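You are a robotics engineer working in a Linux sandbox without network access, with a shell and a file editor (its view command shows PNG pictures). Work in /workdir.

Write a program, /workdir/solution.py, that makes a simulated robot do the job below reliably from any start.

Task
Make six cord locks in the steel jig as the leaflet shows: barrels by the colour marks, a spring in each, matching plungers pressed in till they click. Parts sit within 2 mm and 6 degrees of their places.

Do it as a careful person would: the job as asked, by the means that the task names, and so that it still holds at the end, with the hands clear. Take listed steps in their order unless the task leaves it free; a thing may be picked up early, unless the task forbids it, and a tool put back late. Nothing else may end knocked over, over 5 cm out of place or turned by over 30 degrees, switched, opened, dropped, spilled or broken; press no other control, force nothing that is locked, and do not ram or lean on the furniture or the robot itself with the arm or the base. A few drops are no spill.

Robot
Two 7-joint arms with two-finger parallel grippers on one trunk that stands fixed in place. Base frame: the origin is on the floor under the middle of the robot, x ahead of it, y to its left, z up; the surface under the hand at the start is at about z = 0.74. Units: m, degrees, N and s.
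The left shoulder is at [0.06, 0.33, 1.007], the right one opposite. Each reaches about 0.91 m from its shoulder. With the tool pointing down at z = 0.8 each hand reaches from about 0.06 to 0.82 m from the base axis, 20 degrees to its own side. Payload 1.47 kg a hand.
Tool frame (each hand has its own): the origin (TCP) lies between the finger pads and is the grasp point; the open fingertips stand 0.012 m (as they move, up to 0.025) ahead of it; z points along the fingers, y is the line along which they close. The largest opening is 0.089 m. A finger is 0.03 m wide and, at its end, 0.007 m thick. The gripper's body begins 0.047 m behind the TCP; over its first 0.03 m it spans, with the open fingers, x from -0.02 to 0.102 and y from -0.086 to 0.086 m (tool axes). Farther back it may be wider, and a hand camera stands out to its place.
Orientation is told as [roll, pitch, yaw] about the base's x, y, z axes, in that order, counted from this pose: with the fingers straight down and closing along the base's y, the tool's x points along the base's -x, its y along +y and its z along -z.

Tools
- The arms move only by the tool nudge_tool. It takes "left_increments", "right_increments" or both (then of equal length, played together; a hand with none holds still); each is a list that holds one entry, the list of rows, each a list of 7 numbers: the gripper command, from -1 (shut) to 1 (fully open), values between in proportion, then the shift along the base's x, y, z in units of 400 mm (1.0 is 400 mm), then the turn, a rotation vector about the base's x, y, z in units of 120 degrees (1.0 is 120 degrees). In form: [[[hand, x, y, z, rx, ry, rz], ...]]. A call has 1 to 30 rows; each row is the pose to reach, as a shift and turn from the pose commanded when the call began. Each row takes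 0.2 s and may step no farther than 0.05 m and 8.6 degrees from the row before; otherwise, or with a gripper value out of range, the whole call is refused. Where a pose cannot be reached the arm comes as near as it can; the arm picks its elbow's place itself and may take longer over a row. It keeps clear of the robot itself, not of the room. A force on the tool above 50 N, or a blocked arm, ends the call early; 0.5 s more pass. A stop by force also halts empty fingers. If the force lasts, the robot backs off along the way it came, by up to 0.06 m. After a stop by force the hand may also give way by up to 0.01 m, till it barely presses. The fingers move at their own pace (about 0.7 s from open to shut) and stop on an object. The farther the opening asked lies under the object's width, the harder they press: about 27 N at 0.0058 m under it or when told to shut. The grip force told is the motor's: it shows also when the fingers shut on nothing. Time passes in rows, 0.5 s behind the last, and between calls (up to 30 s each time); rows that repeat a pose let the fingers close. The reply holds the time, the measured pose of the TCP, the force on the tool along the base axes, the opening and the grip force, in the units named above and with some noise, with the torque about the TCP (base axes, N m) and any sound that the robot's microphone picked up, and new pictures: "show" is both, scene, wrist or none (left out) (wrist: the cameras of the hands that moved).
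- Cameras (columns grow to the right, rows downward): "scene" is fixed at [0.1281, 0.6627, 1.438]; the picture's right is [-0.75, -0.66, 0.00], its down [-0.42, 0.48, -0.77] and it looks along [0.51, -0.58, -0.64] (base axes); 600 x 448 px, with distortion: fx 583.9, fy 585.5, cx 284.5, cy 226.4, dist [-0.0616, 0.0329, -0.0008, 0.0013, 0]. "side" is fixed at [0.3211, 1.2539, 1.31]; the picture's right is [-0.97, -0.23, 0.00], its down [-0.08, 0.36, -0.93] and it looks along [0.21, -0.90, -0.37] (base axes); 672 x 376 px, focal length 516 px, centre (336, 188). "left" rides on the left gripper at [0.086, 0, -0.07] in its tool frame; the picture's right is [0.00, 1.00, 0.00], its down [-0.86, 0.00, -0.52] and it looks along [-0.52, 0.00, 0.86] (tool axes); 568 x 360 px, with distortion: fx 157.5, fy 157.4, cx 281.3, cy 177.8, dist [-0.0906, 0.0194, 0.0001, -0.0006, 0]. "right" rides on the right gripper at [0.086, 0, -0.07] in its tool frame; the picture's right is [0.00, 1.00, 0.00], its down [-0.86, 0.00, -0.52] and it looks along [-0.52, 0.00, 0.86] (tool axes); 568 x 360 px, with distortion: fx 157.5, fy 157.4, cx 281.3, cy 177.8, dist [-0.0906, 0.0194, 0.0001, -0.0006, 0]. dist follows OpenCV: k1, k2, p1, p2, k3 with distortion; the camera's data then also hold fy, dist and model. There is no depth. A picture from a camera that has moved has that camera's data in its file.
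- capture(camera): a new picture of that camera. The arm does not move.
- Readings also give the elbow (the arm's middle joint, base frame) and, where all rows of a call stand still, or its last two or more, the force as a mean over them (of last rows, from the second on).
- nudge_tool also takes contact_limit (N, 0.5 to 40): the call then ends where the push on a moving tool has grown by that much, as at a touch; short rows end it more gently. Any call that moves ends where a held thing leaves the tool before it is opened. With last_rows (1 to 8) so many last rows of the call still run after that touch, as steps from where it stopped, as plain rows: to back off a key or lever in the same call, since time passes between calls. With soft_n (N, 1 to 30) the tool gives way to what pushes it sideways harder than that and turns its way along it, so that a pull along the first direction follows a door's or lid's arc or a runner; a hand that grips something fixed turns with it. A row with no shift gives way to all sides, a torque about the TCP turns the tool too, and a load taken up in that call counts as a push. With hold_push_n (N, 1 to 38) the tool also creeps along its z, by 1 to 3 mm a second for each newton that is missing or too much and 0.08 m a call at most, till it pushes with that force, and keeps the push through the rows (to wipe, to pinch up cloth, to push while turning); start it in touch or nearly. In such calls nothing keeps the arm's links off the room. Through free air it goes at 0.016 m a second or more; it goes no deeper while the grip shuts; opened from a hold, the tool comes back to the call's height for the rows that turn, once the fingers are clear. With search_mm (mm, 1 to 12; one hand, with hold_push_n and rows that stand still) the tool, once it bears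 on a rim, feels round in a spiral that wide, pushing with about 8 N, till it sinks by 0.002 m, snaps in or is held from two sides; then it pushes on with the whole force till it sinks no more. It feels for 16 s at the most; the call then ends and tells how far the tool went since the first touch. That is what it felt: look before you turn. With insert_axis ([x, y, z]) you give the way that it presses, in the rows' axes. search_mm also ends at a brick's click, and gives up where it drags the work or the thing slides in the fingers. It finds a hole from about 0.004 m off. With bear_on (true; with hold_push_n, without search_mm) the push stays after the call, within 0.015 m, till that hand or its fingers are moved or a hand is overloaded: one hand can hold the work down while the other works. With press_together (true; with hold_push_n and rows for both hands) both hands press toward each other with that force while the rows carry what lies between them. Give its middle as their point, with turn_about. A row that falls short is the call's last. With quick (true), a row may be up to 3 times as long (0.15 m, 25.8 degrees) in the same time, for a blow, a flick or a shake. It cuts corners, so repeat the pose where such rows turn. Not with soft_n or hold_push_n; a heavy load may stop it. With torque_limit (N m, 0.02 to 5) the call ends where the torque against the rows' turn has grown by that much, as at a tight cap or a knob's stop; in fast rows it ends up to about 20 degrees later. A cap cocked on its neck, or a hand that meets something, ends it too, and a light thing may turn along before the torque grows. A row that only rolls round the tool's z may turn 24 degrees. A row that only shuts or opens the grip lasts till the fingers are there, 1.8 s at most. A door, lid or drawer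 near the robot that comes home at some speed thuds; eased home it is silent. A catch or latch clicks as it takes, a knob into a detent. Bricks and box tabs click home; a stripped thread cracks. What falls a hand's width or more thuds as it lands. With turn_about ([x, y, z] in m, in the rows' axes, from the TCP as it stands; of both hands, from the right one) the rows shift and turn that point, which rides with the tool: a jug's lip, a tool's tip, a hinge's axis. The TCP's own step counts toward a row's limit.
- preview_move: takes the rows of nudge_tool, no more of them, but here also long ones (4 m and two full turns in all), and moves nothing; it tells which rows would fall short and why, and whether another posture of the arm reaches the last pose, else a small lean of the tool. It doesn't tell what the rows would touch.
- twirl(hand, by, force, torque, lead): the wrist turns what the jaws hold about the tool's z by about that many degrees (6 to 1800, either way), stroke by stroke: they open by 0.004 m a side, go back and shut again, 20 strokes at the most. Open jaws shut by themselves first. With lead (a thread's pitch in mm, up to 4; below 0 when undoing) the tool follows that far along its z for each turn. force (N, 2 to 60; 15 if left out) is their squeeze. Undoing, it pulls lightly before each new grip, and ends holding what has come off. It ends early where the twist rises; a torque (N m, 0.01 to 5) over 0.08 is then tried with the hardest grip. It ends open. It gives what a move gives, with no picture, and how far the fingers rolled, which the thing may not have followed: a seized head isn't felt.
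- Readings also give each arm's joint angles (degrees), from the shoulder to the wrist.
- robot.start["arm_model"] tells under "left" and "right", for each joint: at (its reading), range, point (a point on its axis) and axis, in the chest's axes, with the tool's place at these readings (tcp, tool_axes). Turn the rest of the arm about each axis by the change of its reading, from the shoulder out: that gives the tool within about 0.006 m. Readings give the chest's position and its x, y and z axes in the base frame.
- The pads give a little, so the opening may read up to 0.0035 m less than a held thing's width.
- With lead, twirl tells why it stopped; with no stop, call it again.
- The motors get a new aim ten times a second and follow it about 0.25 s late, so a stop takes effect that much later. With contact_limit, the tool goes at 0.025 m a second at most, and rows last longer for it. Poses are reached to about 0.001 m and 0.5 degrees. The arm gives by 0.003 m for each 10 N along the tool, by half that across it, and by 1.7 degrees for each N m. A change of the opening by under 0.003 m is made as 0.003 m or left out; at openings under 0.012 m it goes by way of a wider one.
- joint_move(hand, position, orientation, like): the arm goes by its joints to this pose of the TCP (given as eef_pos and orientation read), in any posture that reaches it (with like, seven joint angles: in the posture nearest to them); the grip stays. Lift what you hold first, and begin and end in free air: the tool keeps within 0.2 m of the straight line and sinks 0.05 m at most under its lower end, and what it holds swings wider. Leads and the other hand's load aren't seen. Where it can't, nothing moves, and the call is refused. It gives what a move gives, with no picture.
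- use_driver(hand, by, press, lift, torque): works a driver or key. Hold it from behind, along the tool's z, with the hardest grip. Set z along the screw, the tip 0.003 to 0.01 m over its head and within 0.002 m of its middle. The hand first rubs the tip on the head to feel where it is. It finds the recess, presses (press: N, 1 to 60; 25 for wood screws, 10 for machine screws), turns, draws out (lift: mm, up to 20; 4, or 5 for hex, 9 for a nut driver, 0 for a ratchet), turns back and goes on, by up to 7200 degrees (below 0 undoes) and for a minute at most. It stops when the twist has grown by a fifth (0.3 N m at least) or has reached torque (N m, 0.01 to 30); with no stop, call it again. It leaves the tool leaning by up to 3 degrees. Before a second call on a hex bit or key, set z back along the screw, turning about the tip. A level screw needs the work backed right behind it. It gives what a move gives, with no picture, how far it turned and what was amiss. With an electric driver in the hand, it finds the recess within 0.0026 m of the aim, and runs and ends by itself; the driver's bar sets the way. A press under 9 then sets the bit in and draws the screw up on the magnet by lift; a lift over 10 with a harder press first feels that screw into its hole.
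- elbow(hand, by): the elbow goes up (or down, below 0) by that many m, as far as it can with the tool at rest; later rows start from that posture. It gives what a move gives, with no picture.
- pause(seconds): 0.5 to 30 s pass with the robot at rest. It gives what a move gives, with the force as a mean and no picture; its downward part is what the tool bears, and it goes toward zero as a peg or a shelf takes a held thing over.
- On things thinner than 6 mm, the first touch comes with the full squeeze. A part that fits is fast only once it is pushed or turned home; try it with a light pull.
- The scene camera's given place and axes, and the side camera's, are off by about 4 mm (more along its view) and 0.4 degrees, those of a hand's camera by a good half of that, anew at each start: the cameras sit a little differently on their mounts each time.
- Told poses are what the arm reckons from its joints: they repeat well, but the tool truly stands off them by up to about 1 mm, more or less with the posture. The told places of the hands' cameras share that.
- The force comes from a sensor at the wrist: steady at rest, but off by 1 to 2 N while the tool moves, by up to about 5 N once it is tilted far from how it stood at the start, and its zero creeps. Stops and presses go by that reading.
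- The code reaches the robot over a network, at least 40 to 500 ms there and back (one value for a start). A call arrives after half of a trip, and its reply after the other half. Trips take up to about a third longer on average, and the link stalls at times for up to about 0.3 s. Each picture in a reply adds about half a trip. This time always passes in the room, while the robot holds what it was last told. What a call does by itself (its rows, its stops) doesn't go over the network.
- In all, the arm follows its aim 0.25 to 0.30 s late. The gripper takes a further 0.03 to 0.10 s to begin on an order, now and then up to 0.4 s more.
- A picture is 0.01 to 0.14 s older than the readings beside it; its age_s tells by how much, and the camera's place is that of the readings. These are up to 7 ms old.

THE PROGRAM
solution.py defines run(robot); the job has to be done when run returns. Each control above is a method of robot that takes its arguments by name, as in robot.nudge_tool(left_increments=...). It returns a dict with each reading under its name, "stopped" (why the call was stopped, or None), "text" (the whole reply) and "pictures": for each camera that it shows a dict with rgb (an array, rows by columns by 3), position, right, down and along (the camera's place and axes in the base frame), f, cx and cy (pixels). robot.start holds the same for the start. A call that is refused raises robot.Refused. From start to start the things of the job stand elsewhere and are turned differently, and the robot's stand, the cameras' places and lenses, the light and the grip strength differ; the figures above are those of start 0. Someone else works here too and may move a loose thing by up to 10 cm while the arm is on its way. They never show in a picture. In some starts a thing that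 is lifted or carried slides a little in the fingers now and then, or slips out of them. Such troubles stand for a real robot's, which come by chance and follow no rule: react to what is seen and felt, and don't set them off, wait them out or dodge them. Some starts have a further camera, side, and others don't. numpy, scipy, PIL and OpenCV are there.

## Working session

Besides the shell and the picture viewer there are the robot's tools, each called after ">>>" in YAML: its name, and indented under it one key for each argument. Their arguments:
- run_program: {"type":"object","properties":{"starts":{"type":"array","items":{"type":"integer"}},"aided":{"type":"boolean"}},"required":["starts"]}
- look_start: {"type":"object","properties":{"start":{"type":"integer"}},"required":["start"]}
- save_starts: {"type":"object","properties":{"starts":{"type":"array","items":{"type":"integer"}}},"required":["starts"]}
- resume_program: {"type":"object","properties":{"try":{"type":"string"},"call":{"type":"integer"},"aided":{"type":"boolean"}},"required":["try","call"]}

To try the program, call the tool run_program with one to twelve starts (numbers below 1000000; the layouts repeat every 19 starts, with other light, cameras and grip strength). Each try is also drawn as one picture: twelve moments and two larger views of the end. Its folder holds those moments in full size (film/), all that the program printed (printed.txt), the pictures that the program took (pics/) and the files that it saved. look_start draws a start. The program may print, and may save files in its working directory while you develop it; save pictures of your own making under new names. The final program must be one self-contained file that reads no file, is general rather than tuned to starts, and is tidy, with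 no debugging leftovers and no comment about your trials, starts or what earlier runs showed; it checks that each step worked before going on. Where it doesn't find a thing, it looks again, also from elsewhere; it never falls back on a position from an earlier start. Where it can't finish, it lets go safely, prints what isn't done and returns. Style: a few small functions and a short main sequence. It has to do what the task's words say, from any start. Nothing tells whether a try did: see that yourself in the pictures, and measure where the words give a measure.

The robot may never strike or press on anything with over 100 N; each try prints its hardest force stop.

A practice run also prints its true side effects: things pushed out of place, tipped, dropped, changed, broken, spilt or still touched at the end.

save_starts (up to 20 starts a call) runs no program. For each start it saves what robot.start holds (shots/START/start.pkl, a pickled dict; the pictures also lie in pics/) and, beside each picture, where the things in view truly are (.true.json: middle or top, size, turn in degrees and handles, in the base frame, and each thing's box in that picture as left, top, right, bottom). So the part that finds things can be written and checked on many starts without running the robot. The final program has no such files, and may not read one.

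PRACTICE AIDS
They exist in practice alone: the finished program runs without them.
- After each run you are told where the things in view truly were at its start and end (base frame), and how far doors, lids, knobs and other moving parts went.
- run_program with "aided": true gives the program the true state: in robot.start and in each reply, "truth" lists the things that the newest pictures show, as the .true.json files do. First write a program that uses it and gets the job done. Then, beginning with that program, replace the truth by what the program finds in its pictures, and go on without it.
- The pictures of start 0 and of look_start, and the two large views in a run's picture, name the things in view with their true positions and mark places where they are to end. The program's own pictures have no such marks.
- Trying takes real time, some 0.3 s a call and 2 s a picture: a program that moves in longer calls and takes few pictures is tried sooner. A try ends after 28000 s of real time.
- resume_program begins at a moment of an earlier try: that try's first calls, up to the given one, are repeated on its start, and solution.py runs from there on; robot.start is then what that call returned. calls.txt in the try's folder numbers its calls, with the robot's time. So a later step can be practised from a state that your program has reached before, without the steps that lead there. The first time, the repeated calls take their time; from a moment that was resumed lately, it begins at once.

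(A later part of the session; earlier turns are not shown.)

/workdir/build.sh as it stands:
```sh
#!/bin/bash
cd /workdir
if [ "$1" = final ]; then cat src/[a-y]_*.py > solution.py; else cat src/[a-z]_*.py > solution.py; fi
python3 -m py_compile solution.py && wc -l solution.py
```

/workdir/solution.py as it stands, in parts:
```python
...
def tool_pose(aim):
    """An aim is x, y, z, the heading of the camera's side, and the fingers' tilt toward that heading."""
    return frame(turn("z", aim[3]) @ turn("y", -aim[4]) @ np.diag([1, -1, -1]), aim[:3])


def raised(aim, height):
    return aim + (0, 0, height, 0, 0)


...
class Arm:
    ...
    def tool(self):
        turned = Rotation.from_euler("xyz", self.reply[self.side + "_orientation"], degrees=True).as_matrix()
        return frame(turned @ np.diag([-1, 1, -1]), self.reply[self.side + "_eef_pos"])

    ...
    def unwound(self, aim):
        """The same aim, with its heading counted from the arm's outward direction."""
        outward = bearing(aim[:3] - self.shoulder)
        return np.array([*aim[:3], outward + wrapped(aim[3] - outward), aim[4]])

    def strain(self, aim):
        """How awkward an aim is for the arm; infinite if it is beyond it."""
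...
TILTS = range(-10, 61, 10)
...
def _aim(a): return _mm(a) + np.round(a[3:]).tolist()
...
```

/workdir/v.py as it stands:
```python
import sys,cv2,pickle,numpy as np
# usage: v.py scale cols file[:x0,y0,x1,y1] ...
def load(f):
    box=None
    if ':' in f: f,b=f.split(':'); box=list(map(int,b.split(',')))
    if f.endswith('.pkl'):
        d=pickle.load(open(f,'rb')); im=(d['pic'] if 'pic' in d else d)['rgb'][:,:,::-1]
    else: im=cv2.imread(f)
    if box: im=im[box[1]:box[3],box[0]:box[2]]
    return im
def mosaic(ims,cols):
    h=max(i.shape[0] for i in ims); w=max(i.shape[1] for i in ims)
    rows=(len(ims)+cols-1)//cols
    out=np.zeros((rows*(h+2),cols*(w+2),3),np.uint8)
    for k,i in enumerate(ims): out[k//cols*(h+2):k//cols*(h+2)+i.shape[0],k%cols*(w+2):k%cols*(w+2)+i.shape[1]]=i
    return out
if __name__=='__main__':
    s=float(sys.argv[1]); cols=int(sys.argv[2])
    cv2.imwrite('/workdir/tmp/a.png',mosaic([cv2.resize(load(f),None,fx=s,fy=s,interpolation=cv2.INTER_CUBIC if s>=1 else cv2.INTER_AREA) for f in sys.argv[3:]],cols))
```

```bash
cd /workdir && cat src/f_job.py src/z_debug.py; cat lg.sh; cat tmp/ed.py; cat tmp/base.py
```

```text
# ---------------------------------------------------------------- the workplace

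MIDDLE = (0.45, 0.03)


class Bench:
    """The two arms, and what is known of the things on the table."""

    def __init__(self, robot):
        self.arms = [Arm(robot, "right"), Arm(robot, "left")]
        self.jig, self.board, self.parts, self.heights = None, [], [], np.full(CELLS, TABLE, np.float32)
        self.progress = [0] * len(POCKETS)   # how many of the stages each pocket is through
        self.locked = [False] * len(POCKETS)
        self.attempt, self.failures, self.troubles, self.detours = None, [], 0, 0

    def fitted(self, kind, pocket):
        """A part as it sits in this pocket."""
        middle = {BARREL: BARREL.seat, SPRING: BARREL_TOP - 19 * MM, PLUNGER: PLUNGER.seat - MM}[kind]
        pose = frame(self.jig.pose[:3, :3], np.append(self.jig.pocket(pocket)[:2], middle))
        return Part(kind, self.colour_for(kind, pocket), pose, JIG_TOP)

    def colour_for(self, kind, pocket):
        return WIRE if kind is SPRING else self.jig.colours[pocket]

    def locks(self):
        return [solid for pocket, count in enumerate(self.progress) for kind in STAGES[:count]
                for solid in self.fitted(kind, pocket).solids]

    def fixtures(self):
        return [apply(self.jig.pose, JIG)] + self.board + self.locks() if self.jig else []

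    def solids(self, without=None):
        return self.fixtures() + [solid for part in self.parts if part is not without for solid in part.solids]

    def relief(self, without=None):
        return Relief(self.heights, self.solids(without))

    def planner(self, without=None):
        return Planner(self.relief(without), self.failures)

    def floors_at(self, point):
        """The levels on which a part can rest at this point."""
        if any(lookup(~grown(~footprint(board), 3), point) for board in self.board):
            return SLOT_FLOOR, BOARD_TOP
        return (JIG_TOP, POCKET_FLOOR) if lookup(footprint(apply(self.jig.pose, JIG)), point) else (TABLE,)

    def spots(self):
        """A few clear places that both arms reach."""
        room = cv2.distanceTransform(np.uint8(self.relief().tight < TABLE + MM), cv2.DIST_L2, 3) * CELL
        places = box(range(360, 561, 20), range(-160, 261, 20), [0])
        chosen = []
        for place in sorted(places, key=lambda p: 0.2 * apart(p, MIDDLE) - min(lookup(room, p), 0.09)):
            if lookup(room, place) > 0.03 and all(apart(place, other) > 0.07 for other in chosen):
                chosen.append(place)
        return chosen[:3]

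    def travel(self, arm, aim):
        """Bring a hand over an aim and down to it, with the other hand out of the way."""
        for other in self.arms:
            if other is not arm and apart(other.aim, other.home) > 0.01:
                self.park(other)
        relief = self.relief()
        route = [raised(end, max(CRUISE - end[2], 0)) for end in (arm.aim, aim)]
        if any(relief.crowding(step, arm.opening) for step in np.linspace(*route, 12)[1:-1]):
            route[1:1] = [np.array([min(end[0], 0.58), *end[1:]]) for end in route]
        arm.go(*route, aim)

    def park(self, arm):
        self.travel(arm, arm.home)
        arm.straighten()

    def photograph(self, arm):
        """Four pictures over this arm's half of the table; after trouble from somewhat other places."""
        if arm.contorted:
            self.park(arm)
        views, arm.opening = [], OPEN
        aside = np.random.uniform(-0.04, 0.04, 2) * (self.troubles > 0)
        near, far = (0.21, 0.47) if arm.sign > 0 else (-0.03, -0.27)
        for x, y, tilt in ((0.4, far, 10), (0.64, far, 30), (0.64, near, 30), (0.4, near, 10)):
            self.travel(arm, np.array([x - abs(aside[0]), y + aside[1], 0.87, 0, tilt]))
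            views.append(arm.look())
        arm.mount = arm.mount @ mount_error(views)
        return [View(*view.shot, arm.mount) for view in views]

    def survey(self):
        """Find the jig, the board, the loose parts and all that is in the way."""
        views = self.photograph(self.arms[0]) + self.photograph(self.arms[1])
        jig = find_jig(views)
        if jig is None:
            raise Trouble("the jig isn't to be seen")
        self.jig, self.board, self.parts = jig, find_board(views), []
        hidden = self.locks() + [apply(jig.pose, mark) for mark in MARKS]
        bulk = opened(clutter(views, self.fixtures()) > TABLE + MM, disc(7)) > 0
        self.parts += find_parts(views, COLOURS, self.floors_at, hidden, ~grown(~bulk, 10))
        bulk = opened(clutter(views, self.solids()) > TABLE + MM, disc(5)) > 0
        self.parts += find_parts(views, [WIRE], self.floors_at, hidden, grown(bulk, 1) | footprint(apply(jig.pose, JIG)))
        self.heights = clutter(views, self.solids())


# ---------------------------------------------------------------- the steps

def lookout(arm, aim, point, relief):
    """An aim like this one from which the camera looks down on the point past the fingers; or else one over it."""
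    height = CRUISE - (0 if arm.load else 0.014)
    for tilt, swing in product((min(aim[4], 10), 20, 30), (0, 30, -30, 60, -60, 90, -90, 120, -120)):
        trial = aim_for(CAMERA, point, aim[3] + swing, tilt)
        trial = arm.unwound(raised(trial, height - trial[2]))
        if arm.strain(trial) < np.inf and relief.crowding(trial, arm.opening) < np.inf:
            return trial
    return raised(aim, height - aim[2])


def choose(bench, kind):
    """The next part to take, the way to take it, and its pocket; None for a pocket means a clear spot."""
    def rank(part):
        failures = sum(apart(way.aim, part.place) < 0.02 for way in bench.failures)
        return failures, part.quality < 0.62, not part.upright, apart(part.place, bench.jig.pose[:, 3])

    pockets = [i for i, count in enumerate(bench.progress) if count == STAGES.index(kind)]
    colours = [bench.colour_for(kind, pocket) for pocket in pockets]
    wanted = sorted((part for part in bench.parts if part.kind is kind and part.colour in colours), key=rank)
    near = [part.place for part in wanted] + [bench.jig.pocket(pocket) for pocket in pockets]
    blocking = [part for part in bench.parts if part not in wanted and any(apart(part.place, p) < 0.04 for p in near)]
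    spots = bench.spots()
    for part in wanted + blocking * bool(wanted):
        planner, handy = bench.planner(part), apart(part.place, MIDDLE) < 0.17
        for pocket, colour in zip(pockets, colours) if part in wanted and part.upright else ():
            free = all(apart(other.place, bench.jig.pocket(pocket)) > 0.024 or other is part or other.kind is SPRING
                       for other in bench.parts)
            way = free and part.colour == colour and planner.grip(bench.arms, part, partial(planner.into, bench.jig, pocket))
            if way and (way.cost < 8 or handy):
                return part, way, pocket
        way = planner.grip(bench.arms, part, partial(planner.onto, spots))
        if way:
            return part, way, None
    return None


def examine(bench, part, way):
    """Look at a part from straight above and from over its grip; the part as it is seen from there."""
    arm, bench.attempt = way.arm, way
    if arm.contorted:
        bench.park(arm)
    arm.opening = way.width + PLAY
    bench.travel(arm, lookout(arm, way.aim, part.place, bench.relief()))
    views = [arm.look()]
    bench.travel(arm, raised(way.aim, 0.03))
    views.append(arm.look())
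    for chosen in (views, views[1:], views[:1]):
        seen = identify(chosen, part.colour, part.place, bench.floors_at(part.place))
        if convincing(seen):
            seen.examined, bench.parts[bench.parts.index(part)] = True, seen
            return seen
    raise Trouble(f"the {part.kind.name} isn't where it seemed to be")


def reconsider(bench, kind):
    """Look closely at a part that has the colour of a missing one but was taken for another kind."""
    colours = [bench.colour_for(kind, i) for i, count in enumerate(bench.progress) if count == STAGES.index(kind)]
    for part in sorted(bench.parts, key=lambda part: part.quality):
        if part.colour in colours and not part.examined:
            planner = bench.planner(part)
            way = planner.grip(bench.arms, part, partial(planner.onto, bench.spots()))
            if way:
                return examine(bench, part, way)
    raise Trouble(f"no {kind.name} is in sight that a hand can take")


def take(bench, part, way):
    """Lift a part; False if from close by it turns out to need another grip."""
    arm, (heading, tilt), seen = way.arm, way.aim[3:], examine(bench, part, way)
    turned = min((wrapped(other - heading) for other in headings(seen)), key=abs)
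    aim, width = pinch(seen, heading + turned, tilt, way.edgewise)
    alike = seen.pose[:3, 2] @ part.pose[:3, 2]
    if seen.kind is not part.kind or (abs(alike) if part.kind is SPRING else alike) < 0.9 or abs(turned) > 20:
        return False
    arm.go(np.array([*aim[:2], arm.aim[2], *aim[3:]]))
    if arm.lower(aim[2], 4, 0.005) > 3 * MM:
        raise Trouble(f"the fingers met something on the way down to the {part.kind.name}")
    arm.grip(0)
    shut = arm.width
    if not width - 4.5 * MM < shut < width + 1.5 * MM:
        arm.grip(width + PLAY)
        raise Trouble(f"the fingers shut to {shut / MM:.1f} mm on the {part.kind.name}")
    arm.load = in_hand(seen, aim)
    arm.load.pose[[0, 2], 3] = apply(np.linalg.inv(arm.tool), seen.place)[[0, 2]]
    bench.parts.remove(seen)
    arm.rise(0.03)
    return True


def check_grip(arm):
    if arm.width < 5 * MM:
        raise Trouble(f"the {arm.load.kind.name} has slipped out of the fingers")


def let_go(arm):
    arm.grip(arm.width + PLAY)
    arm.load = None
    arm.rise(0.03)


def set_down(bench, arm):
    """Put the held part on a clear spot, upright if that can be done."""
    check_grip(arm)
    way = bench.attempt = bench.planner().onto(bench.spots(), arm, arm.load, arm.width, arm.aim[4])
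    if way is None:
        raise Trouble("there is no clear spot to set the part down")
    bench.travel(arm, raised(way.aim, 0.03))
    check_grip(arm)
    arm.lower(way.aim[2] - 1 * MM, 3, 0.003)
    part = replace(arm.held, surface=TABLE, examined=False)
    let_go(arm)
    bench.parts.append(part)


def inspect(bench, arm, aim, pocket):
    """Look down on a pocket: find the jig afresh, and note how far its lock has come."""
    bench.travel(arm, lookout(arm, aim, bench.jig.pocket(pocket), bench.relief()))
    view = arm.look()
    jig = bench.jig.seen_in([view])
    if jig is None:
        raise Trouble("the jig is no longer where it was")
    bench.jig = jig
    bench.progress[pocket] = contents(view, frame(jig.pose[:3, :3], jig.pocket(pocket)), jig.colours[pocket])
    return bench.progress[pocket]


def insert(bench, arm, pocket):
    """Bring the held part to its place in the jig and let it go there."""
    check_grip(arm)
    kind, tilt, yaw = arm.load.kind, arm.aim[4], bearing(bench.jig.pose[:, 0])
    way = bench.attempt = bench.planner().into(bench.jig, pocket, arm, arm.load, arm.width, tilt)
    if way is None:
        raise Trouble("the pocket can't be reached with this grip")
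    if inspect(bench, arm, way.aim, pocket) != STAGES.index(kind):
        raise Trouble(f"pocket {pocket + 1} isn't ready for its {kind.name}")
    heading = way.aim[3] + wrapped(bearing(bench.jig.pose[:, 0]) - yaw)
    aim = aim_for(arm.load.place, np.append(bench.jig.pocket(pocket)[:2], kind.seat), heading, tilt)
    bench.travel(arm, raised(aim, 0.02))
    check_grip(arm)
    beyond, arm.clicked = 0 if kind is SPRING else 3 * MM, False
    short = arm.lower(aim[2] - beyond, 4, 0.002) - beyond
    for _ in range(2):
        short = arm.feel(aim[2]) if short > 2 * MM else short
    if short > 3.5 * MM:
        raise Trouble(f"the {kind.name} stops {short / MM:.1f} mm short of its seat")
    bench.progress[pocket], bench.locked[pocket] = STAGES.index(kind) + 1, kind is PLUNGER and arm.clicked
    bench.detours = 0
    let_go(arm)
    if inspect(bench, arm, aim, pocket) != STAGES.index(kind) + 1:
        raise Trouble(f"the {kind.name} isn't to be seen in pocket {pocket + 1}")


def press(bench, pocket):
    """Press a plunger in with the shut fingertips till it clicks."""
    way = bench.attempt = bench.planner().upon(bench.arms, bench.jig, pocket)
    if way is None:
        raise Trouble(f"no hand can press the plunger in pocket {pocket + 1}")
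    arm = way.arm
    arm.opening, arm.clicked = 0, False
    bench.travel(arm, raised(way.aim, 0.03))
    arm.grip(0)
    for force in (22, 30, 38):
        arm.go(raised(way.aim, 0.006))
        arm.lower(way.aim[2] - force * 0.8 * MM - 0.004, force, 0.002)
        arm.rise(0.04)
        bench.locked[pocket] = arm.clicked
        if arm.clicked:
            return
    raise Trouble(f"the plunger in pocket {pocket + 1} doesn't click")


def advance(bench):
    """Do the next thing that the earliest unfinished stage needs."""
    for pocket, count in enumerate(bench.progress):
        if count == len(STAGES) and not bench.locked[pocket]:
            return press(bench, pocket)
    kind, bench.detours = STAGES[min(bench.progress)], bench.detours + 1
    if bench.detours % 7 == 0:
        raise Trouble(f"no {kind.name} gets any nearer to the jig")
    plan = choose(bench, kind)
    if plan is None:
        return reconsider(bench, kind)
    part, way, pocket = plan
    if take(bench, part, way):
        return set_down(bench, way.arm) if pocket is None else insert(bench, way.arm, pocket)


def clear_hands(bench):
    """Raise both hands and set down what they hold."""
    for arm in bench.arms:
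        arm.rise(max(CRUISE - arm.aim[2], 0))
        if arm.load and arm.width > 5 * MM:
            set_down(bench, arm)
        arm.load = None


def run(robot):
    bench, unsure = Bench(robot), True
    for _ in range(150):
        if all(bench.locked) or bench.troubles > 8:
            break
        try:
            if unsure:
                clear_hands(bench)
                bench.survey()
            advance(bench)
            unsure = False
        except (Trouble, robot.Refused) as trouble:
            print("Trouble:", trouble)
            bench.failures += [bench.attempt] * (bench.attempt is not None)
            bench.attempt, bench.troubles, unsure = None, bench.troubles + 1, True
    print("progress", bench.progress, bench.locked)
    clear_hands(bench)
    for arm in bench.arms:
        bench.travel(arm, arm.home)


# ======== development logging (not part of the final program)
import pickle as _pk, time as _tm, traceback as _tb
_LOG = open("log.txt", "w")
_S = dict(n=0, truth=None, t0=_tm.time(), view=0)
def _log(*a):
    print(f"[{_S['n']}]", *a, file=_LOG, flush=True)
def _mm(p): return np.round(np.asarray(p)[:3] * 1000, 1).tolist()
def _aim(a): return _mm(a) + np.round(a[3:]).tolist()
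def _part(p): return "None" if p is None else f"{p.kind.name}{p.colour}@{_mm(p.place)} up={np.round(p.pose[:3,2],2).tolist()} yaw={bearing(p.pose[:,0]):.0f}"
def _true(p, kind=None):
    T = [t for t in _S["truth"] or [] if (kind or "l") in t["name"] and "jig" not in t["name"]]
    if not T: return ""
    t = min(T, key=lambda t: np.linalg.norm(np.array(t["centre"]) - p))
    return f"TRUE {t['name'][:4]}{t['name'][-7:]} d={_mm(np.array(t['centre']) - p)} yaw={t['yaw']} tilt={t['tilt']}"
class _Robot:
    def __init__(s, r): s.r, s.Refused, s.start = r, r.Refused, r.start
    def __getattr__(s, name):
        def f(**k):
            _S["n"] += 1
            t = _tm.time(); r = getattr(s.r, name)(**k); _S[name] = _S.get(name, 0) + _tm.time() - t
            if r.get("truth"): _S["truth"] = r["truth"]
            extra = [l[:150] for l in r["text"].split("\n") if not l.startswith(("left_", "right_", "chest", "time_s", "truth", "picture")) and l.strip()
                     and "changed by as much" not in l and "joints allow" not in l]
            if extra and name != "capture": _log("   reply:", extra)
            return r
        return f
_look = Arm.look
def _l(self):
    r = self.robot.capture(camera=self.side); pic = r["pictures"][self.side]
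    meta = dict(pic={k: v for k, v in pic.items() if k != "rgb"}, tool=self.tool, w=self.width, mount=self.mount, side=self.side, truth=r.get("truth"),
                load=None if not self.load else (self.load.kind.name, self.load.colour, self.load.pose), png=cv2.imencode(".png", pic["rgb"])[1])
    _pk.dump(meta, open(f"v{_S['n']:04d}.pkl", "wb"))
    if self.load and r.get("truth"): _log("   in hand", _true(self.held.place, self.load.kind.name), "w", round(self.width * 1000, 1))
    return View(pic, self.tool, self.width, self.mount)
Arm.look = _l
def _wrap(owner, name, after):
    old = getattr(owner, name) if owner else globals()[name]
    def new(*a, **k):
        r = old(*a, **k); after(r, *a, **k); return r
    setattr(owner, name, new) if owner else globals().__setitem__(name, new)
def _survey(r, b):
    _log("survey jig", _mm(b.jig.pose[:, 3]), round(bearing(b.jig.pose[:, 0]), 1), b.jig.colours, "board", len(b.board), "progress", b.progress,
         {k.name: sum(p.kind is k for p in b.parts) for k in STAGES}, "mounts", [_mm(a.mount[:, 3]) for a in b.arms])
    _log("   ", "; ".join(f"{p.kind.name[0]}{p.colour}{'' if p.upright else 'L'}({p.place[0]*1000:.0f},{p.place[1]*1000:.0f})" for p in b.parts))
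    cv2.imwrite(f"h{_S['n']:04d}.png", np.uint8(np.sqrt((b.relief().tight - TABLE).clip(0) / 0.3) * 255)[::-1, ::-1])
_wrap(Bench, "survey", _survey)
_wrap(None, "choose", lambda r, b, k: _log("CHOOSE", *(["nothing"] if r is None else [_part(r[0]), f"q={r[0].quality:.2f}", r[1].arm.side, _aim(r[1].aim), f"cost {r[1].cost:.1f} pocket", r[2]])))
_wrap(Arm, "go", lambda r, a, *aims: _log("   go", a.side[0], _aim(a.aim), "J", np.round(a.reply[a.side + "_joint angles"]).astype(int).tolist()))
_wrap(Arm, "straighten", lambda r, a: _log("   straighten", a.side[0], "J", np.round(a.reply[a.side + "_joint angles"]).astype(int).tolist()))
_wrap(Arm, "feel", lambda r, a, h: _log(f"   feel short={r*1000:.1f}", _aim(a.aim)))
_wrap(None, "identify", lambda r, views, *a, **k: len(views) <= 3 and _log("   seen", _part(r), f"q={r.quality:.2f} " + _true(r.place, r.kind.name) if r else ""))
_wrap(Arm, "lower", lambda r, a, h, f, p: _log(f"   lower f={f} short={r*1000:.1f}", _aim(a.aim), "F", a.reply[a.side + "_force"], "stop" if a.reply["stopped"] else "", "w", round(a.width * 1000, 1)))
_wrap(None, "inspect", lambda r, b, a, aim, i: _log("   inspect", i, "->", r, _true(b.fitted(STAGES[r - 1], i).place, STAGES[r - 1].name) if r and not a.load else ""))
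_print = print
def print(*a, **k):
    if "file" not in k: _log(*a); a = (f"[{_S['n']}]",) + tuple(str(x)[:110] for x in a)
    _print(*a, **k)
_run = run
def run(robot):
    try: _run(_Robot(robot))
    except Exception: _log(_tb.format_exc()); raise
    print("calls", _S["n"], "real s", round(_tm.time() - _S["t0"]), "moves", round(_S["nudge_tool"]), "pics", round(_S["capture"]))
#!/bin/bash
# lg.sh run from to [width] [exclude regexp]
awk -F'[][]' -v a=$2 -v b=$3 '$2>=a && $2<=b' $(ls -d /workdir/runs/$1* | head -1)/log.txt | grep -v "^\[[0-9]*\]     [bsp][0-9]" | grep -Ev "${5:- go }" | sed 's/\.0\b//g; s/, /,/g; s/   */ /g' | cut -c1-${4:-170}
def sub(f,a,b,n=1):
    f='/workdir/src/'+f; s=open(f).read(); assert s.count(a)>=1,(f,a); open(f,'w').write(s.replace(a,b) if n==0 else s.replace(a,b,n))
def between(f,a,b,new):
    f='/workdir/src/'+f; s=open(f).read(); i=s.index(a); j=s.index(b,i) if b else len(s); open(f,'w').write(s[:i]+new+s[j:])
import sys,glob,re,pickle,time; sys.path.insert(0,'/workdir')
for _f in sorted(glob.glob('/workdir/src/[a-y]_*.py')): exec(compile(open(_f).read(),_f,'exec'))
from v import mosaic
np.set_printoptions(precision=2,suppress=True,linewidth=170,legacy='1.25')
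PAL=np.array([[255,0,255],[0,150,0],[255,0,0],[255,255,0],[0,0,255],[40,40,40],[220,220,220],[0,255,255]])
KN={k.name:k for k in STAGES}
def rd(run): return sorted(glob.glob(f'/workdir/runs/{run}*'),key=len)[0]
def V(run,n,mount=None):
    m=pickle.load(open(f'{rd(run)}/v{n:04d}.pkl','rb')); pic=dict(m['pic'],rgb=cv2.imdecode(m['png'],1))
    v=View(pic,m['tool'],m['w'],m['mount'] if mount is None else mount); v.m=m; v.n=n; return v
def nums(run): return sorted(int(f[-8:-4]) for f in glob.glob(f'{rd(run)}/v*.pkl'))
def loglines(run,key): return [(int(l[1:l.index(']')]),l.strip()) for l in open(f'{rd(run)}/log.txt') if key in l and l[0]=='[']
def draw(v,solids=(),box=(0,0,568,360),s=2,lab=False,txt=None):
    im=v.rgb
    if lab: im=PAL[v.label]*(0.5+0.5*v.open[...,None])
    im=np.clip((np.clip(im[box[1]:box[3],box[0]:box[2],::-1],0,255)/255.)**0.75*255,0,255).astype(np.uint8)
    im=cv2.resize(im,None,fx=s,fy=s,interpolation=cv2.INTER_CUBIC if not lab else cv2.INTER_NEAREST)
    for so in solids:
        uv=(v.project(so)-box[:2]+0.5)*s-0.5
        cv2.polylines(im,[cv2.convexHull(np.int32(np.clip(uv,-5000,5000)*16))],True,(255,0,255),1,cv2.LINE_AA,4)
    cv2.putText(im,txt or str(v.n),(2,12),0,0.45,(255,255,255),1,cv2.LINE_AA)
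    return im
def crop(v,p,r=30,s=3,solids=(),**k):
    c=np.clip(v.project(np.array(p)).astype(int),r,(568-r,360-r)); return draw(v,solids,(c[0]-r,c[1]-r,c[0]+r,c[1]+r),s,**k)
def show(ims,c=2): cv2.imwrite('/workdir/tmp/a.png',mosaic(ims,c))
def truejig(run):
    for n in nums(run):
        for t in pickle.load(open(f'{rd(run)}/v{n:04d}.pkl','rb'))['truth'] or []:
            if 'lock jig' in t['name']: return Jig(frame(turn('z',t['yaw']),np.array(t['centre'])+[0,0,0.01]),[2,4,3,4,3,2])
```

View /workdir/start0/pics/000_scene.png

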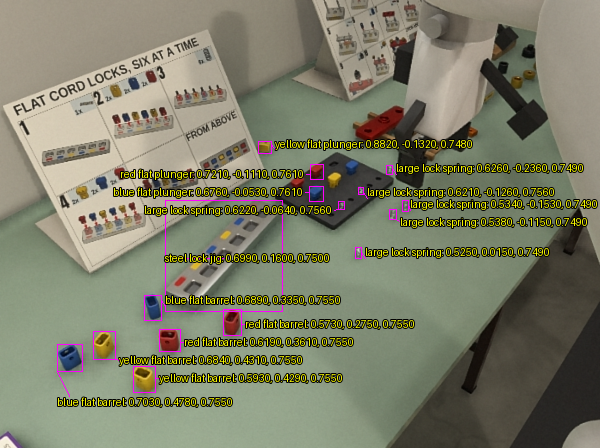

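```bash
cd /workdir && ls runs; ls tmp; cat tmp/exp3.py; cat tmp/exp4.py; cat tmp/t23.py; nproc; df -h /workdir | tail -1
```

```text
002_start0
003_start18
004_start18
005_start18
006_start10
006_start12
006_start17
006_start4
007_start18
008_start0
008_start12
008_start17
008_start4
009_start12
010_start0
010_start1
010_start12
010_start17
010_start2
010_start4
011_start4
012_start4
013_start4
014_start2
015_start4
016_start2
017_start2
018_start2
D.pkl
M.pkl
a.png
b.png
base.py
ed.py
exp1.py
exp2.py
exp3.py
exp4.py
insp.pkl
l.txt
m.py
mp.py
o1
o2
sc0.png
sc1.png
sc2.png
sc3.png
sc4.png
solution_008.py
t.py
t1.py
t10.py
t11.py
t12.py
t13.py
t14.py
t2.py
t20.py
t21.py
t22.py
t23.py
t24.py
t25.py
t26.py
t27.py
t28.py
t29.py
t3.py
t30.py
t4.py
t5.py
t6.py
t7.py
t8.py
t9.py

_init = Bench.__init__
def _i(self, robot): _init(self, robot); self.progress = [1] * 6
Bench.__init__ = _i
def state(bench, arm, pocket):
    T = [t for t in _S["truth"] if "spring" in t["name"] and apart(t["centre"], bench.jig.pocket(pocket)) < 0.008]
    return (T[0]["centre"][2], T[0]["tilt"]) if T else (0, 0)
_insert = insert
def insert(bench, arm, pocket):
    kind, tilt, yaw = arm.load.kind, arm.aim[4], bearing(bench.jig.pose[:, 0])
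    if kind is PLUNGER:
        way = bench.planner().into(bench.jig, pocket, arm, arm.load, arm.width, tilt)
        inspect(bench, arm, way.aim, pocket); out = [pocket, state(bench, arm, pocket)]
        for force in (6, 12, 17):
            if out[-1][1] < 5: break
            aim = aim_for(arm.load.place, np.append(bench.jig.pocket(pocket)[:2], kind.seat), way.aim[3], tilt)
            bench.travel(arm, raised(aim, 0.02))
            short = arm.lower(aim[2] - 0.003, force, 0.002) - 0.003
            arm.rise(0.04); inspect(bench, arm, way.aim, pocket); out += [f"{force}N short {short / MM:.1f}", state(bench, arm, pocket)]
        print(str(out).replace("'", "").replace("0.7", ""))
        if out[-1][1] < 5: return _insert(bench, arm, pocket)
        set_down(bench, arm); bench.parts.pop(); bench.progress[pocket] = 3; bench.locked[pocket] = True; bench.detours = 0
        return
    heading = yaw + 180 * (abs(wrapped(yaw)) > 90)
    lean = _LEAN[pocket]
    aim = arm.unwound(aim_for(arm.load.place, np.append(bench.jig.pocket(pocket)[:2], kind.seat + 0.004), heading, tilt + lean))
    inspect(bench, arm, aim, pocket)
    aim = arm.unwound(aim_for(arm.load.place, np.append(bench.jig.pocket(pocket)[:2], kind.seat + 0.004), heading, tilt + lean))
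    bench.travel(arm, raised(aim, 0.02))
    short = arm.lower(aim[2] - 0.004, 2, 0.002)
    let_go(arm); bench.progress[pocket] = 2; bench.detours = 0

def run(robot):
    robot = _Robot(robot)
    bench = Bench(robot); bench.progress = [2, 3, 2, 2, 3, 3]; bench.survey()
    def state(pocket):
        T = [t for t in _S["truth"] if "spring" in t["name"] and apart(t["centre"], bench.jig.pocket(pocket)) < 0.008]
        return T[0]["tilt"] if T else -1
    for pocket, wide, height in ((0, 0, 9), (2, 1, 9), (3, 0, 6)):
        part = bench.fitted(BARREL, pocket); planner = bench.planner()
        way = cheapest(planner.way(arm, *pinch(part, h, 0)) for arm in bench.arms for h in headings(part) if (pinch(part, h, 0)[1] > 0.02) == wide)
        if way is None: print("no way", pocket); continue
        arm = way.arm; arm.opening = way.width + PLAY
        inspect(bench, arm, way.aim, pocket); out = [state(pocket)]
        for k in range(6):
            if out[-1] < 5: break
            aim = pinch(bench.fitted(BARREL, pocket), way.aim[3], 0)[0]
            bench.travel(arm, raised(aim, 0.03))
            for _ in range(5):
                arm.lower(aim[2], 4, 0.005); arm.grip(0); arm.rise(height * MM); arm.grip(way.width + PLAY)
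            arm.rise(0.03)
            inspect(bench, arm, way.aim, pocket); out.append(state(pocket))
        print(pocket, wide, height, out)
exec(open('/workdir/tmp/base.py').read())
def M(run,n): return pickle.load(open(f'{rd(run)}/v{n:04d}.pkl','rb'))
for run in sys.argv[1:]:
    L=[l.strip() for l in open(f'{rd(run)}/log.txt')]; j=truejig(run); yaw=bearing(j.pose[:,0]); R=turn('z',yaw)
    for k,l in enumerate(L):
        if 'in hand TRUE larg' in l and 'inspect' in L[k+1] and L[k+1].split()[-1]=='1':
            n=int(l[1:l.index(']')]); m=M(run,n); i=int(L[k+1].split()[2]); rest=[x for x in L[k+2:k+9]]
            lo=[x for x in rest if 'lower' in x][0]; fe=[x for x in rest if 'feel' in x]; ins=[x for x in rest if 'inspect' in x]
            if not ins: continue
            src=fe[-1] if fe else lo
            aim=np.array(eval(re.search(r'\[[-0-9., ]+\]',src[6:]).group(0)),float); aim[:3]/=1000
            n2=int(ins[0][1:ins[0].index(']')]); T=M(run,n2)['truth']; p=j.pocket(i)
            bar=min((t for t in T if 'barrel' in t['name']),key=lambda t:apart(t['centre'],p)); sp=min((t for t in T if 'spring' in t['name']),key=lambda t:apart(t['centre'],p))
            d=np.array(eval(re.search(r'd=(\[.*?\])',l).group(1)))/1000; dt=m['tool'][:3,:3].T@d
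            pos=apply(tool_pose(aim),m['load'][2][:3,3]+dt); e=R.T@(pos-bar['centre'])*1000
            print(run[4:],n,f"head {wrapped(aim[3]-yaw,180):4.0f} tilt {aim[4]:3.0f} err long {e[0]:5.1f} narrow {e[1]:5.1f} feel {len(fe)} -> z {sp['centre'][2]} tilt {sp['tilt']}", (R.T@(np.array(sp['centre'])-bar['centre'])*1000)[:2].round(1))
2
/dev/vda        252G  2.9G   79G   4% /
```

```bash
cd /workdir && python3 tmp/t23.py 010_start0 010_start1 010_start12 010_start17 010_start2 010_start4 2>&1 | cut -c1-130; grep -n "fell short" runs/017_start2/log.txt
```

```text
start0 140 head   29 tilt  10 err long  -0.7 narrow  -1.3 feel 0 -> z 0.761 tilt 0 [-0.2 -1. ]
start0 156 head   -1 tilt  -0 err long   0.2 narrow  -0.1 feel 0 -> z 0.761 tilt 0 [-0.2 -1. ]
start0 172 head   -1 tilt  -0 err long   1.3 narrow  -0.2 feel 0 -> z 0.761 tilt 0 [1.2 0.8]
start0 216 head   -1 tilt   0 err long   0.4 narrow   0.1 feel 0 -> z 0.769 tilt 31 [-2.2 -0.6]
start0 246 head   -1 tilt  10 err long   0.2 narrow   0.7 feel 0 -> z 0.761 tilt 0 [ 1.  -0.2]
start0 262 head   -1 tilt  31 err long  -0.6 narrow   0.7 feel 0 -> z 0.761 tilt 0 [0. 0.]
start1 164 head    0 tilt  -0 err long  -1.2 narrow   0.1 feel 0 -> z 0.761 tilt 0 [0. 0.]
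start1 180 head    0 tilt   0 err long   1.0 narrow  -0.3 feel 0 -> z 0.761 tilt 0 [1.4 0.2]
start1 196 head    0 tilt   0 err long   0.5 narrow   0.2 feel 0 -> z 0.761 tilt 0 [0. 0.]
start1 218 head    0 tilt   0 err long   0.3 narrow   0.5 feel 0 -> z 0.761 tilt 0 [ 0.8 -0.6]
start1 234 head    0 tilt   0 err long   0.2 narrow   0.5 feel 0 -> z 0.761 tilt 0 [ 0.8 -0.6]
start1 250 head    0 tilt   0 err long  -1.4 narrow   0.2 feel 0 -> z 0.761 tilt 0 [-0.8  0.6]
start12 155 head    1 tilt   0 err long  -0.1 narrow   0.1 feel 0 -> z 0.761 tilt 0 [-0.4  0.9]
start12 171 head    1 tilt   0 err long  -0.2 narrow   0.7 feel 0 -> z 0.761 tilt 0 [-0.4  0.9]
start12 189 head    1 tilt   0 err long   0.1 narrow   0.0 feel 0 -> z 0.761 tilt 0 [0. 0.]
start12 207 head    1 tilt   0 err long  -0.6 narrow   0.7 feel 0 -> z 0.761 tilt 0 [-0.4  0.9]
start12 223 head    1 tilt   0 err long   2.0 narrow   0.6 feel 0 -> z 0.761 tilt 0 [-0.4  0.9]
start12 1614 head    1 tilt   0 err long   0.7 narrow  -0.6 feel 0 -> z 0.761 tilt 0 [ 0.4 -0.9]
start17 130 head   -1 tilt   0 err long   0.1 narrow   0.2 feel 0 -> z 0.761 tilt 0 [0. 0.]
start17 146 head   -1 tilt   0 err long   0.7 narrow   0.3 feel 0 -> z 0.761 tilt 0 [0.6 0.8]
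start17 162 head   -1 tilt   0 err long  -0.3 narrow   0.7 feel 0 -> z 0.761 tilt 0 [0.6 0.8]
start17 178 head   -1 tilt  -0 err long   0.8 narrow  -1.6 feel 0 -> z 0.761 tilt 0 [0. 0.]
start17 329 head    0 tilt   0 err long  -1.2 narrow   0.0 feel 0 -> z 0.761 tilt 0 [0. 0.]
start17 437 head    0 tilt   0 err long   1.0 narrow  -0.2 feel 0 -> z 0.761 tilt 0 [ 0.8 -0.6]
start2 127 head    0 tilt   0 err long   0.9 narrow   0.5 feel 0 -> z 0.761 tilt 0 [0. 0.]
start2 143 head    1 tilt  20 err long  -0.2 narrow   0.6 feel 0 -> z 0.761 tilt 0 [-44.8   0.3]
start2 159 head    0 tilt   0 err long   0.6 narrow   0.3 feel 0 -> z 0.761 tilt 0 [0.9 0.5]
start2 175 head    0 tilt  -0 err long   0.8 narrow   0.0 feel 0 -> z 0.761 tilt 0 [-0.5  0.9]
start2 191 head    0 tilt   0 err long  -0.0 narrow   0.3 feel 0 -> z 0.761 tilt 0 [0. 0.]
start2 208 head    0 tilt  -0 err long   0.4 narrow   0.8 feel 0 -> z 0.761 tilt 0 [-0.5  0.9]
start4 128 head    0 tilt   0 err long  -0.2 narrow   0.1 feel 0 -> z 0.761 tilt 0 [-0.3  0.9]
start4 144 head    0 tilt  -0 err long  -0.7 narrow   0.2 feel 0 -> z 0.761 tilt 0 [-1.3  0.6]
start4 161 head    0 tilt   0 err long  -2.3 narrow  -0.9 feel 0 -> z 0.761 tilt 0 [-0.9 -0.3]
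start4 178 head    0 tilt   0 err long  -0.6 narrow  -0.0 feel 0 -> z 0.761 tilt 0 [0.6 1.3]
start4 195 head   30 tilt  20 err long  -0.0 narrow   0.4 feel 0 -> z 0.769 tilt 45 [0. 0.]
start4 268 head    0 tilt  20 err long   0.0 narrow  -0.3 feel 0 -> z 0.761 tilt 0 [0. 0.]
195:[233] Trouble: the hand fell short of its aim
196:[235] Trouble: the hand fell short of its aim
197:[237] Trouble: the hand fell short of its aim
```

```bash
cd /workdir && ./lg.sh 017_start2 222 262 200 XXX; sed -n 225,240p runs/017_start2/calls.txt | cut -c1-250
```

```text
[222] CHOOSE plunger3@[726.9,-309.5,747.7] up=[-0.02,0.98,0.19] yaw=-179 q=0.86 right [726.5,-291.9,768.5,-89,50] cost 6.3 pocket None
[224] go r [725.3,-237,842.1,-89,10] J [13,50,-4,64,-7,68,102]
[226] go r [726.5,-291.9,798.5,-89,50] J [28,68,-20,52,-29,79,116]
[227] seen plunger3@[728.3,-312.1,747.7] up=[0.01,0.98,0.19] yaw=179 q=0.89 TRUE yellplunger d=[-1.3,1.1,0.3] yaw=180 tilt=79
[228] go r [728.4,-294.4,798.5,-91,50] J [26,70,-20,47,-28,82,116]
[229] lower f=4 short=0.2 [728.4,-294.4,768.7,-91,50] F [-0.5,0.3,0.1] w 34.8
[233] Trouble: the hand fell short of its aim
[235] Trouble: the hand fell short of its aim
[237] Trouble: the hand fell short of its aim
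[240] go r [452.5,7.5,807.7,-45,-29] J [15,28,18,111,26,52,58]
[241] lower f=3 short=15.8 [452.5,7.5,790.6,-45,-29] F [-0.1,0.2,-0.3] stop w 25.2
[245] go r [375.6,-246.2,870,-0,10] J [10,-27,6,162,0,35,16]
[247] go r [615.8,-246.1,870,0,30] J [2,12,4,131,-30,8,35]
[249] go r [615.8,-6.1,870,0,30] J [30,26,2,107,-40,26,65]
[251] go r [375.8,-6.2,870,0,10] J [32,1,16,136,-12,38,57]
[253] go r [380,-470.5,960,-0,0] J [8,-26,-29,140,-14,64,-12]
[254] straighten r J [-23,-23,-1,141,0,62,-23]
[255] go l [377.1,479.7,870,-0,10] J [-20,-20,-7,157,4,34,-30]
[257] go l [617.1,479.7,870,0,30] J [-12,15,-2,126,37,12,-48]
[259] go l [617.1,219.7,870,0,30] J [42,15,-30,131,-1,7,16]
[261] go l [377.1,219.7,870,0,10] J [51,-28,-32,160,-30,38,43]
[262] survey jig [605.8,165.2,760] 151.5 [2,4,3,4,3,2] board 1 progress [3,3,2,3,2,3] {'barrel': 0,'spring': 0,'plunger': 4} mounts [[-1.6,0.6,-1.5],[0.5,2.3,-1.7]]
[262] CHOOSE plunger3@[621.8,-155,761] up=[-0,-0,1] yaw=89 q=0.87 left [621.8,-156.5,789.6,-91,20] cost 4.5 pocket 2
225 389.2 s nudge_tool
226 390.6 s nudge_tool
227 391.6 s nudge_tool
228 396.6 s nudge_tool
229 397.9 s joint_move
230 402.0 s nudge_tool
231 402.0 s capture
232 404.2 s nudge_tool
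233 404.2 s capture
234 405.8 s nudge_tool
235 407.8 s nudge_tool
236 409.2 s nudge_tool
237 410.4 s nudge_tool
238 413.6 s nudge_tool
239 413.7 s capture
240 415.3 s nudge_tool
```

```bash
cd /workdir && cat > tmp/exp5.py <<'EOF'

def run(robot):
    arm = Arm(robot, "right"); Arm(robot, "left")
    def go(*aims):
        try: arm.go(*[np.array(a, float) for a in aims])
        except Trouble as t: print("T", t)
        print(_aim(arm.aim), np.round(arm.reply["right_joint angles"]).tolist())
        print([l[:300] for l in arm.reply["text"].split("\n") if not l.startswith(("left_", "right_", "chest"))])
    global print
    print = _print
    go([0.725, -0.237, 0.9, -89, 10])
    go([0.728, -0.294, 0.856, -91, 50])
    go([0.4525, 0.0075, 0.856, -45, -29], [0.4525, 0.0075, 0.81, -45, -29])
    go([0.4525, 0.0075, 0.856, -45, -29])
    go([0.728, -0.294, 0.856, -91, 50])
    go([0.58, -0.294, 0.856, -91, 50], [0.4525, 0.0075, 0.856, -45, -29], [0.4525, 0.0075, 0.81, -45, -29])
EOF
./build.sh && cat tmp/exp5.py >> solution.py; ./lg.sh 017_start2 222 242 400 "go|seen" | head; grep -c . runs/017_start2/printed.txt; sed -n 345,362p runs/017_start2/calls.txt
```

```text
1220 solution.py
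[222] CHOOSE plunger3@[726.9,-309.5,747.7] up=[-0.02,0.98,0.19] yaw=-179 q=0.86 right [726.5,-291.9,768.5,-89,50] cost 6.3 pocket None
[229] lower f=4 short=0.2 [728.4,-294.4,768.7,-91,50] F [-0.5,0.3,0.1] w 34.8
[233] Trouble: the hand fell short of its aim
[235] Trouble: the hand fell short of its aim
[237] Trouble: the hand fell short of its aim
[241] lower f=3 short=15.8 [452.5,7.5,790.6,-45,-29] F [-0.1,0.2,-0.3] stop w 25.2
11
345 581.7 s nudge_tool
346 583.7 s nudge_tool
347 585.3 s nudge_tool
348 586.2 s nudge_tool
349 590.5 s nudge_tool
350 594.7 s nudge_tool
351 595.9 s nudge_tool
352 598.8 s nudge_tool
353 600.0 s nudge_tool
354 604.1 s nudge_tool
355 605.3 s nudge_tool
356 608.4 s nudge_tool
357 611.4 s nudge_tool
358 613.5 s nudge_tool
359 614.9 s nudge_tool
360 615.8 s nudge_tool
361 616.6 s nudge_tool
362 620.5 s nudge_tool
```

>>> run_program:
  starts: [2]

```text
start 2: the program ran to its end; ended at 29 s after 9 calls; force stops 0; side effects: none; picture: runs/019_start2/film.png
truly, at the start (base frame, m): steel lock jig middle [0.606, 0.165, 0.75], turned 151.0 degrees; red flat barrel middle [0.623, 0.347, 0.755], turned -141.0 degrees; blue flat barrel middle [0.567, 0.376, 0.755], turned -91.0 degrees; large lock spring middle [0.473, 0.008, 0.749], turned -175.0 degrees; yellow flat barrel middle [0.503, 0.399, 0.755], turned 119.0 degrees; large lock spring middle [0.463, -0.127, 0.749], turned 93.0 degrees; blue flat barrel middle [0.683, 0.305, 0.755], turned -24.0 degrees; large lock spring middle [0.37, -0.079, 0.749], turned -72.0 degrees; yellow flat barrel middle [0.708, 0.465, 0.755], turned 129.0 degrees; large lock spring middle [0.401, -0.14, 0.749], turned -7.0 degrees; red flat barrel middle [0.572, 0.318,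 0.755], turned -97.0 degrees; large lock spring middle [0.385, -0.252, 0.749], turned 36.0 degrees; red flat plunger middle [0.668, -0.155, 0.761], turned -90.0 degrees; blue flat plunger middle [0.622, -0.097, 0.761], turned -90.0 degrees; yellow flat plunger middle [0.727, -0.311, 0.748], turned 180.0 degrees; blue flat plunger middle [0.622, -0.213, 0.761], turned -90.0 degrees
truly, at the end (base frame, m): steel lock jig middle [0.606, 0.165, 0.75], turned 151.0 degrees; red flat barrel middle [0.623, 0.347, 0.755], turned -141.0 degrees; blue flat barrel middle [0.567, 0.376, 0.755], turned -91.0 degrees; large lock spring middle [0.473, 0.008, 0.749], turned -175.0 degrees; yellow flat barrel middle [0.503, 0.399, 0.755], turned 119.0 degrees; large lock spring middle [0.463, -0.127, 0.749], turned 93.0 degrees; blue flat barrel middle [0.683, 0.305, 0.755], turned -24.0 degrees; large lock spring middle [0.37, -0.079, 0.749], turned -72.0 degrees; yellow flat barrel middle [0.708, 0.465, 0.755], turned 129.0 degrees; large lock spring middle [0.401, -0.14, 0.749], turned -7.0 degrees; red flat barrel middle [0.572, 0.318, 0.755], turned -97.0 degrees; large lock spring middle [0.385, -0.252, 0.749], turned 36.0 degrees; red flat plunger middle [0.668, -0.155, 0.761], turned -90.0 degrees; blue flat plunger middle [0.622, -0.097, 0.761], turned -90.0 degrees; yellow flat plunger middle [0.727, -0.311, 0.748], turned 180.0 degrees; blue flat plunger middle [0.622, -0.213, 0.761], turned -90.0 degrees
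[725.0, -237.0, 900.0, -89.0, 10.0] [6.0, 48.0, 9.0, 57.0, -17.0, 78.0, 106.0]
['time_s: 10.1', "right joints allow a turn about the tool's z of: [80.0, -290.0]"]
[728.0, -294.0, 856.0, -91.0, 50.0] [22.0, 65.0, -8.0, 45.0, -39.0, 89.0, 116.0]
['time_s: 12.3', "right joints allow a turn about the tool's z of: [60.0, -290.0]"]
[452.5, 7.5, 810.0, -45.0, -29.0] [-0.0, 32.0, 35.0, 111.0, 14.0, 51.0, 66.0]
['time_s: 17.1', "right joints allow a turn about the tool's z of: [120.0, -290.0]"]
[452.5, 7.5, 856.0, -45.0, -29.0] [-2.0, 26.0, 36.0, 110.0, 16.0, 56.0, 67.0]
['time_s: 18.3', "right joints allow a turn about the tool's z of: [120.0, -290.0]"]
[728.0, -294.0, 856.0, -91.0, 50.0] [21.0, 66.0, -6.0, 44.0, -41.0, 90.0, 116.0]
['time_s: 22.7', "right joints allow a turn about the tool's z of: [60.0, -290.0]"]
[452.5, 7.5, 810.0, -45.0, -29.0] [8.0, 29.0, 24.0, 111.0, 21.0, 52.0, 61.0]
['time_s: 28.9', "right joints allow a turn about the tool's z of: [120.0, -290.0]"]
```

```bash
cd /workdir && python3 -c "
import pickle,numpy as np
s=pickle.load(open('shots/0/start.pkl','rb'))
for j in s['arm_model']['right']['joints'] if 'joints' in s['arm_model']['right'] else s['arm_model']['right']: print(j)
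print({k:v for k,v in s['arm_model']['right'].items() if k!='joints'})
"; ls shots | head -40 | tr '\n' ' '
```

```text
at
range
point
axis
slides
tcp
tool_axes
{'at': [113.31, -36.03, -88.9, 106.51, -37.07, 77.37, -145.97], 'range': [[-175.0, 175.0], [-116.0, 118.0], [-175.0, 175.0], [-3.0, 181.0], [-175.0, 175.0], [-95.0, 178.0], [-175.0, 175.0]], 'point': [[0.06, -0.33, 0.0], [0.06, -0.33, 0.0], [0.1282, -0.4883, 0.2369], [0.1761, -0.4668, 0.2375], [0.4903, -0.3107, 0.2228], [0.4903, -0.3107, 0.2228], [0.5532, -0.2681, 0.1258]], 'axis': [[0.0, 0.0, 1.0], [-0.9184, -0.3958, 0.0], [0.2328, -0.5402, 0.8087], [-0.3376, 0.7349, 0.5882], [0.8083, 0.5466, -0.2191], [-0.5602, 0.8284, -0.0001], [-0.0003, -0.0003, -1.0]], 'slides': [False, False, False, False, False, False, False], 'tcp': [0.5532, -0.2682, -0.024], 'tool_axes': [[-1.0, -0.0006, 0.0003], [-0.0006, 1.0, -0.0003], [-0.0003, -0.0003, -1.0]]}
0 1 10 11 12 13 14 15 16 17 18 2 3 4 5 6 7 8 9 
```

```bash
cd /workdir && cat > tmp/exp5.py <<'EOF'

def run(robot):
    arms = [Arm(robot, "right"), Arm(robot, "left")]
    rng = np.random.default_rng(0); out = []
    for n in range(500):
        arm = arms[n % 2]
        while True:
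            if n % 4 < 2: aim = np.array([rng.uniform(0.36, 0.56), rng.uniform(-0.16, 0.26), rng.choice([0.77, 0.856]), rng.uniform(0, 360), rng.choice([-30, -20, 0, 30, 50, 60])])
            else: aim = np.array([rng.uniform(0.3, 0.9), rng.uniform(-0.5, 0.55), rng.choice([0.77, 0.856]), rng.uniform(0, 360), rng.choice(TILTS)])
            if arm.strain(aim) < 6: break
        aim = arm.unwound(aim)
        steps = np.vstack([np.linspace(arm.aim, raised(aim, 0.856 - aim[2]), 20)[1:], aim])
        turns = Rotation.from_matrix([tool_pose(a)[:3, :3] @ arm.tool[:3, :3].T for a in steps]).as_rotvec(degrees=True)
        rows = np.hstack([np.ones((20, 1)), (steps[:, :3] - arm.aim[:3]) / 0.4, turns / 120]).tolist()
        try: text = robot.preview_move(**{arm.side + "_increments": [rows]})["text"]
        except robot.Refused as r: text = "REF " + str(r)
        out.append((arm.side, aim, arm.strain(aim), text))
    _pk.dump(out, open("prev.pkl", "wb"))
EOF
./build.sh && cat tmp/exp5.py >> solution.py
```

```text
1220 solution.py
```

>>> run_program:
  starts: [2]

```text
start 2: the program ran to its end; ended at 43 s after 502 calls; force stops 0; side effects: none; picture: runs/020_start2/film.png
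truly, at the start (base frame, m): steel lock jig middle [0.606, 0.165, 0.75], turned 151.0 degrees; red flat barrel middle [0.623, 0.347, 0.755], turned -141.0 degrees; blue flat barrel middle [0.567, 0.376, 0.755], turned -91.0 degrees; large lock spring middle [0.473, 0.008, 0.749], turned -175.0 degrees; yellow flat barrel middle [0.503, 0.399, 0.755], turned 119.0 degrees; large lock spring middle [0.463, -0.127, 0.749], turned 93.0 degrees; blue flat barrel middle [0.683, 0.305, 0.755], turned -24.0 degrees; large lock spring middle [0.37, -0.079, 0.749], turned -72.0 degrees; yellow flat barrel middle [0.708, 0.465, 0.755], turned 129.0 degrees; large lock spring middle [0.401, -0.14, 0.749], turned -7.0 degrees; red flat barrel middle [0.572, 0.318, 0.755], turned -97.0 degrees; large lock spring middle [0.385, -0.252, 0.749], turned 36.0 degrees; red flat plunger middle [0.668, -0.155, 0.761], turned -90.0 degrees; blue flat plunger middle [0.622, -0.097, 0.761], turned -90.0 degrees; yellow flat plunger middle [0.727, -0.311, 0.748], turned 180.0 degrees; blue flat plunger middle [0.622, -0.213, 0.761], turned -90.0 degrees
truly, at the end (base frame, m): steel lock jig middle [0.606, 0.165, 0.75], turned 151.0 degrees; red flat barrel middle [0.623, 0.347, 0.755], turned -141.0 degrees; blue flat barrel middle [0.567, 0.376, 0.755], turned -91.0 degrees; large lock spring middle [0.473, 0.008, 0.749], turned -175.0 degrees; yellow flat barrel middle [0.503, 0.399, 0.755], turned 119.0 degrees; large lock spring middle [0.463, -0.127, 0.749], turned 93.0 degrees; blue flat barrel middle [0.683, 0.305, 0.755], turned -24.0 degrees; large lock spring middle [0.37, -0.079, 0.749], turned -72.0 degrees; yellow flat barrel middle [0.708, 0.465, 0.755], turned 129.0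 degrees; large lock spring middle [0.401, -0.14, 0.749], turned -7.0 degrees; red flat barrel middle [0.572, 0.318, 0.755], turned -97.0 degrees; large lock spring middle [0.385, -0.252, 0.749], turned 36.0 degrees; red flat plunger middle [0.668, -0.155, 0.761], turned -90.0 degrees; blue flat plunger middle [0.622, -0.097, 0.761], turned -90.0 degrees; yellow flat plunger middle [0.727, -0.311, 0.748], turned 180.0 degrees; blue flat plunger middle [0.622, -0.213, 0.761], turned -90.0 degrees
```

```bash
cd /workdir && python3 -c "
import pickle,numpy as np,collections,re
O=pickle.load(open('runs/020_start2/prev.pkl','rb'))
c=collections.Counter(re.sub(r'[-0-9.]+','#',o[3])[:90] for o in O)
for k,v in c.most_common(8): print(v,k)
"
```

```text
497 every row is in reach
3 left hand would fall short: row #, # (row #: joint # at its end (# is at the shoulder); sh
```

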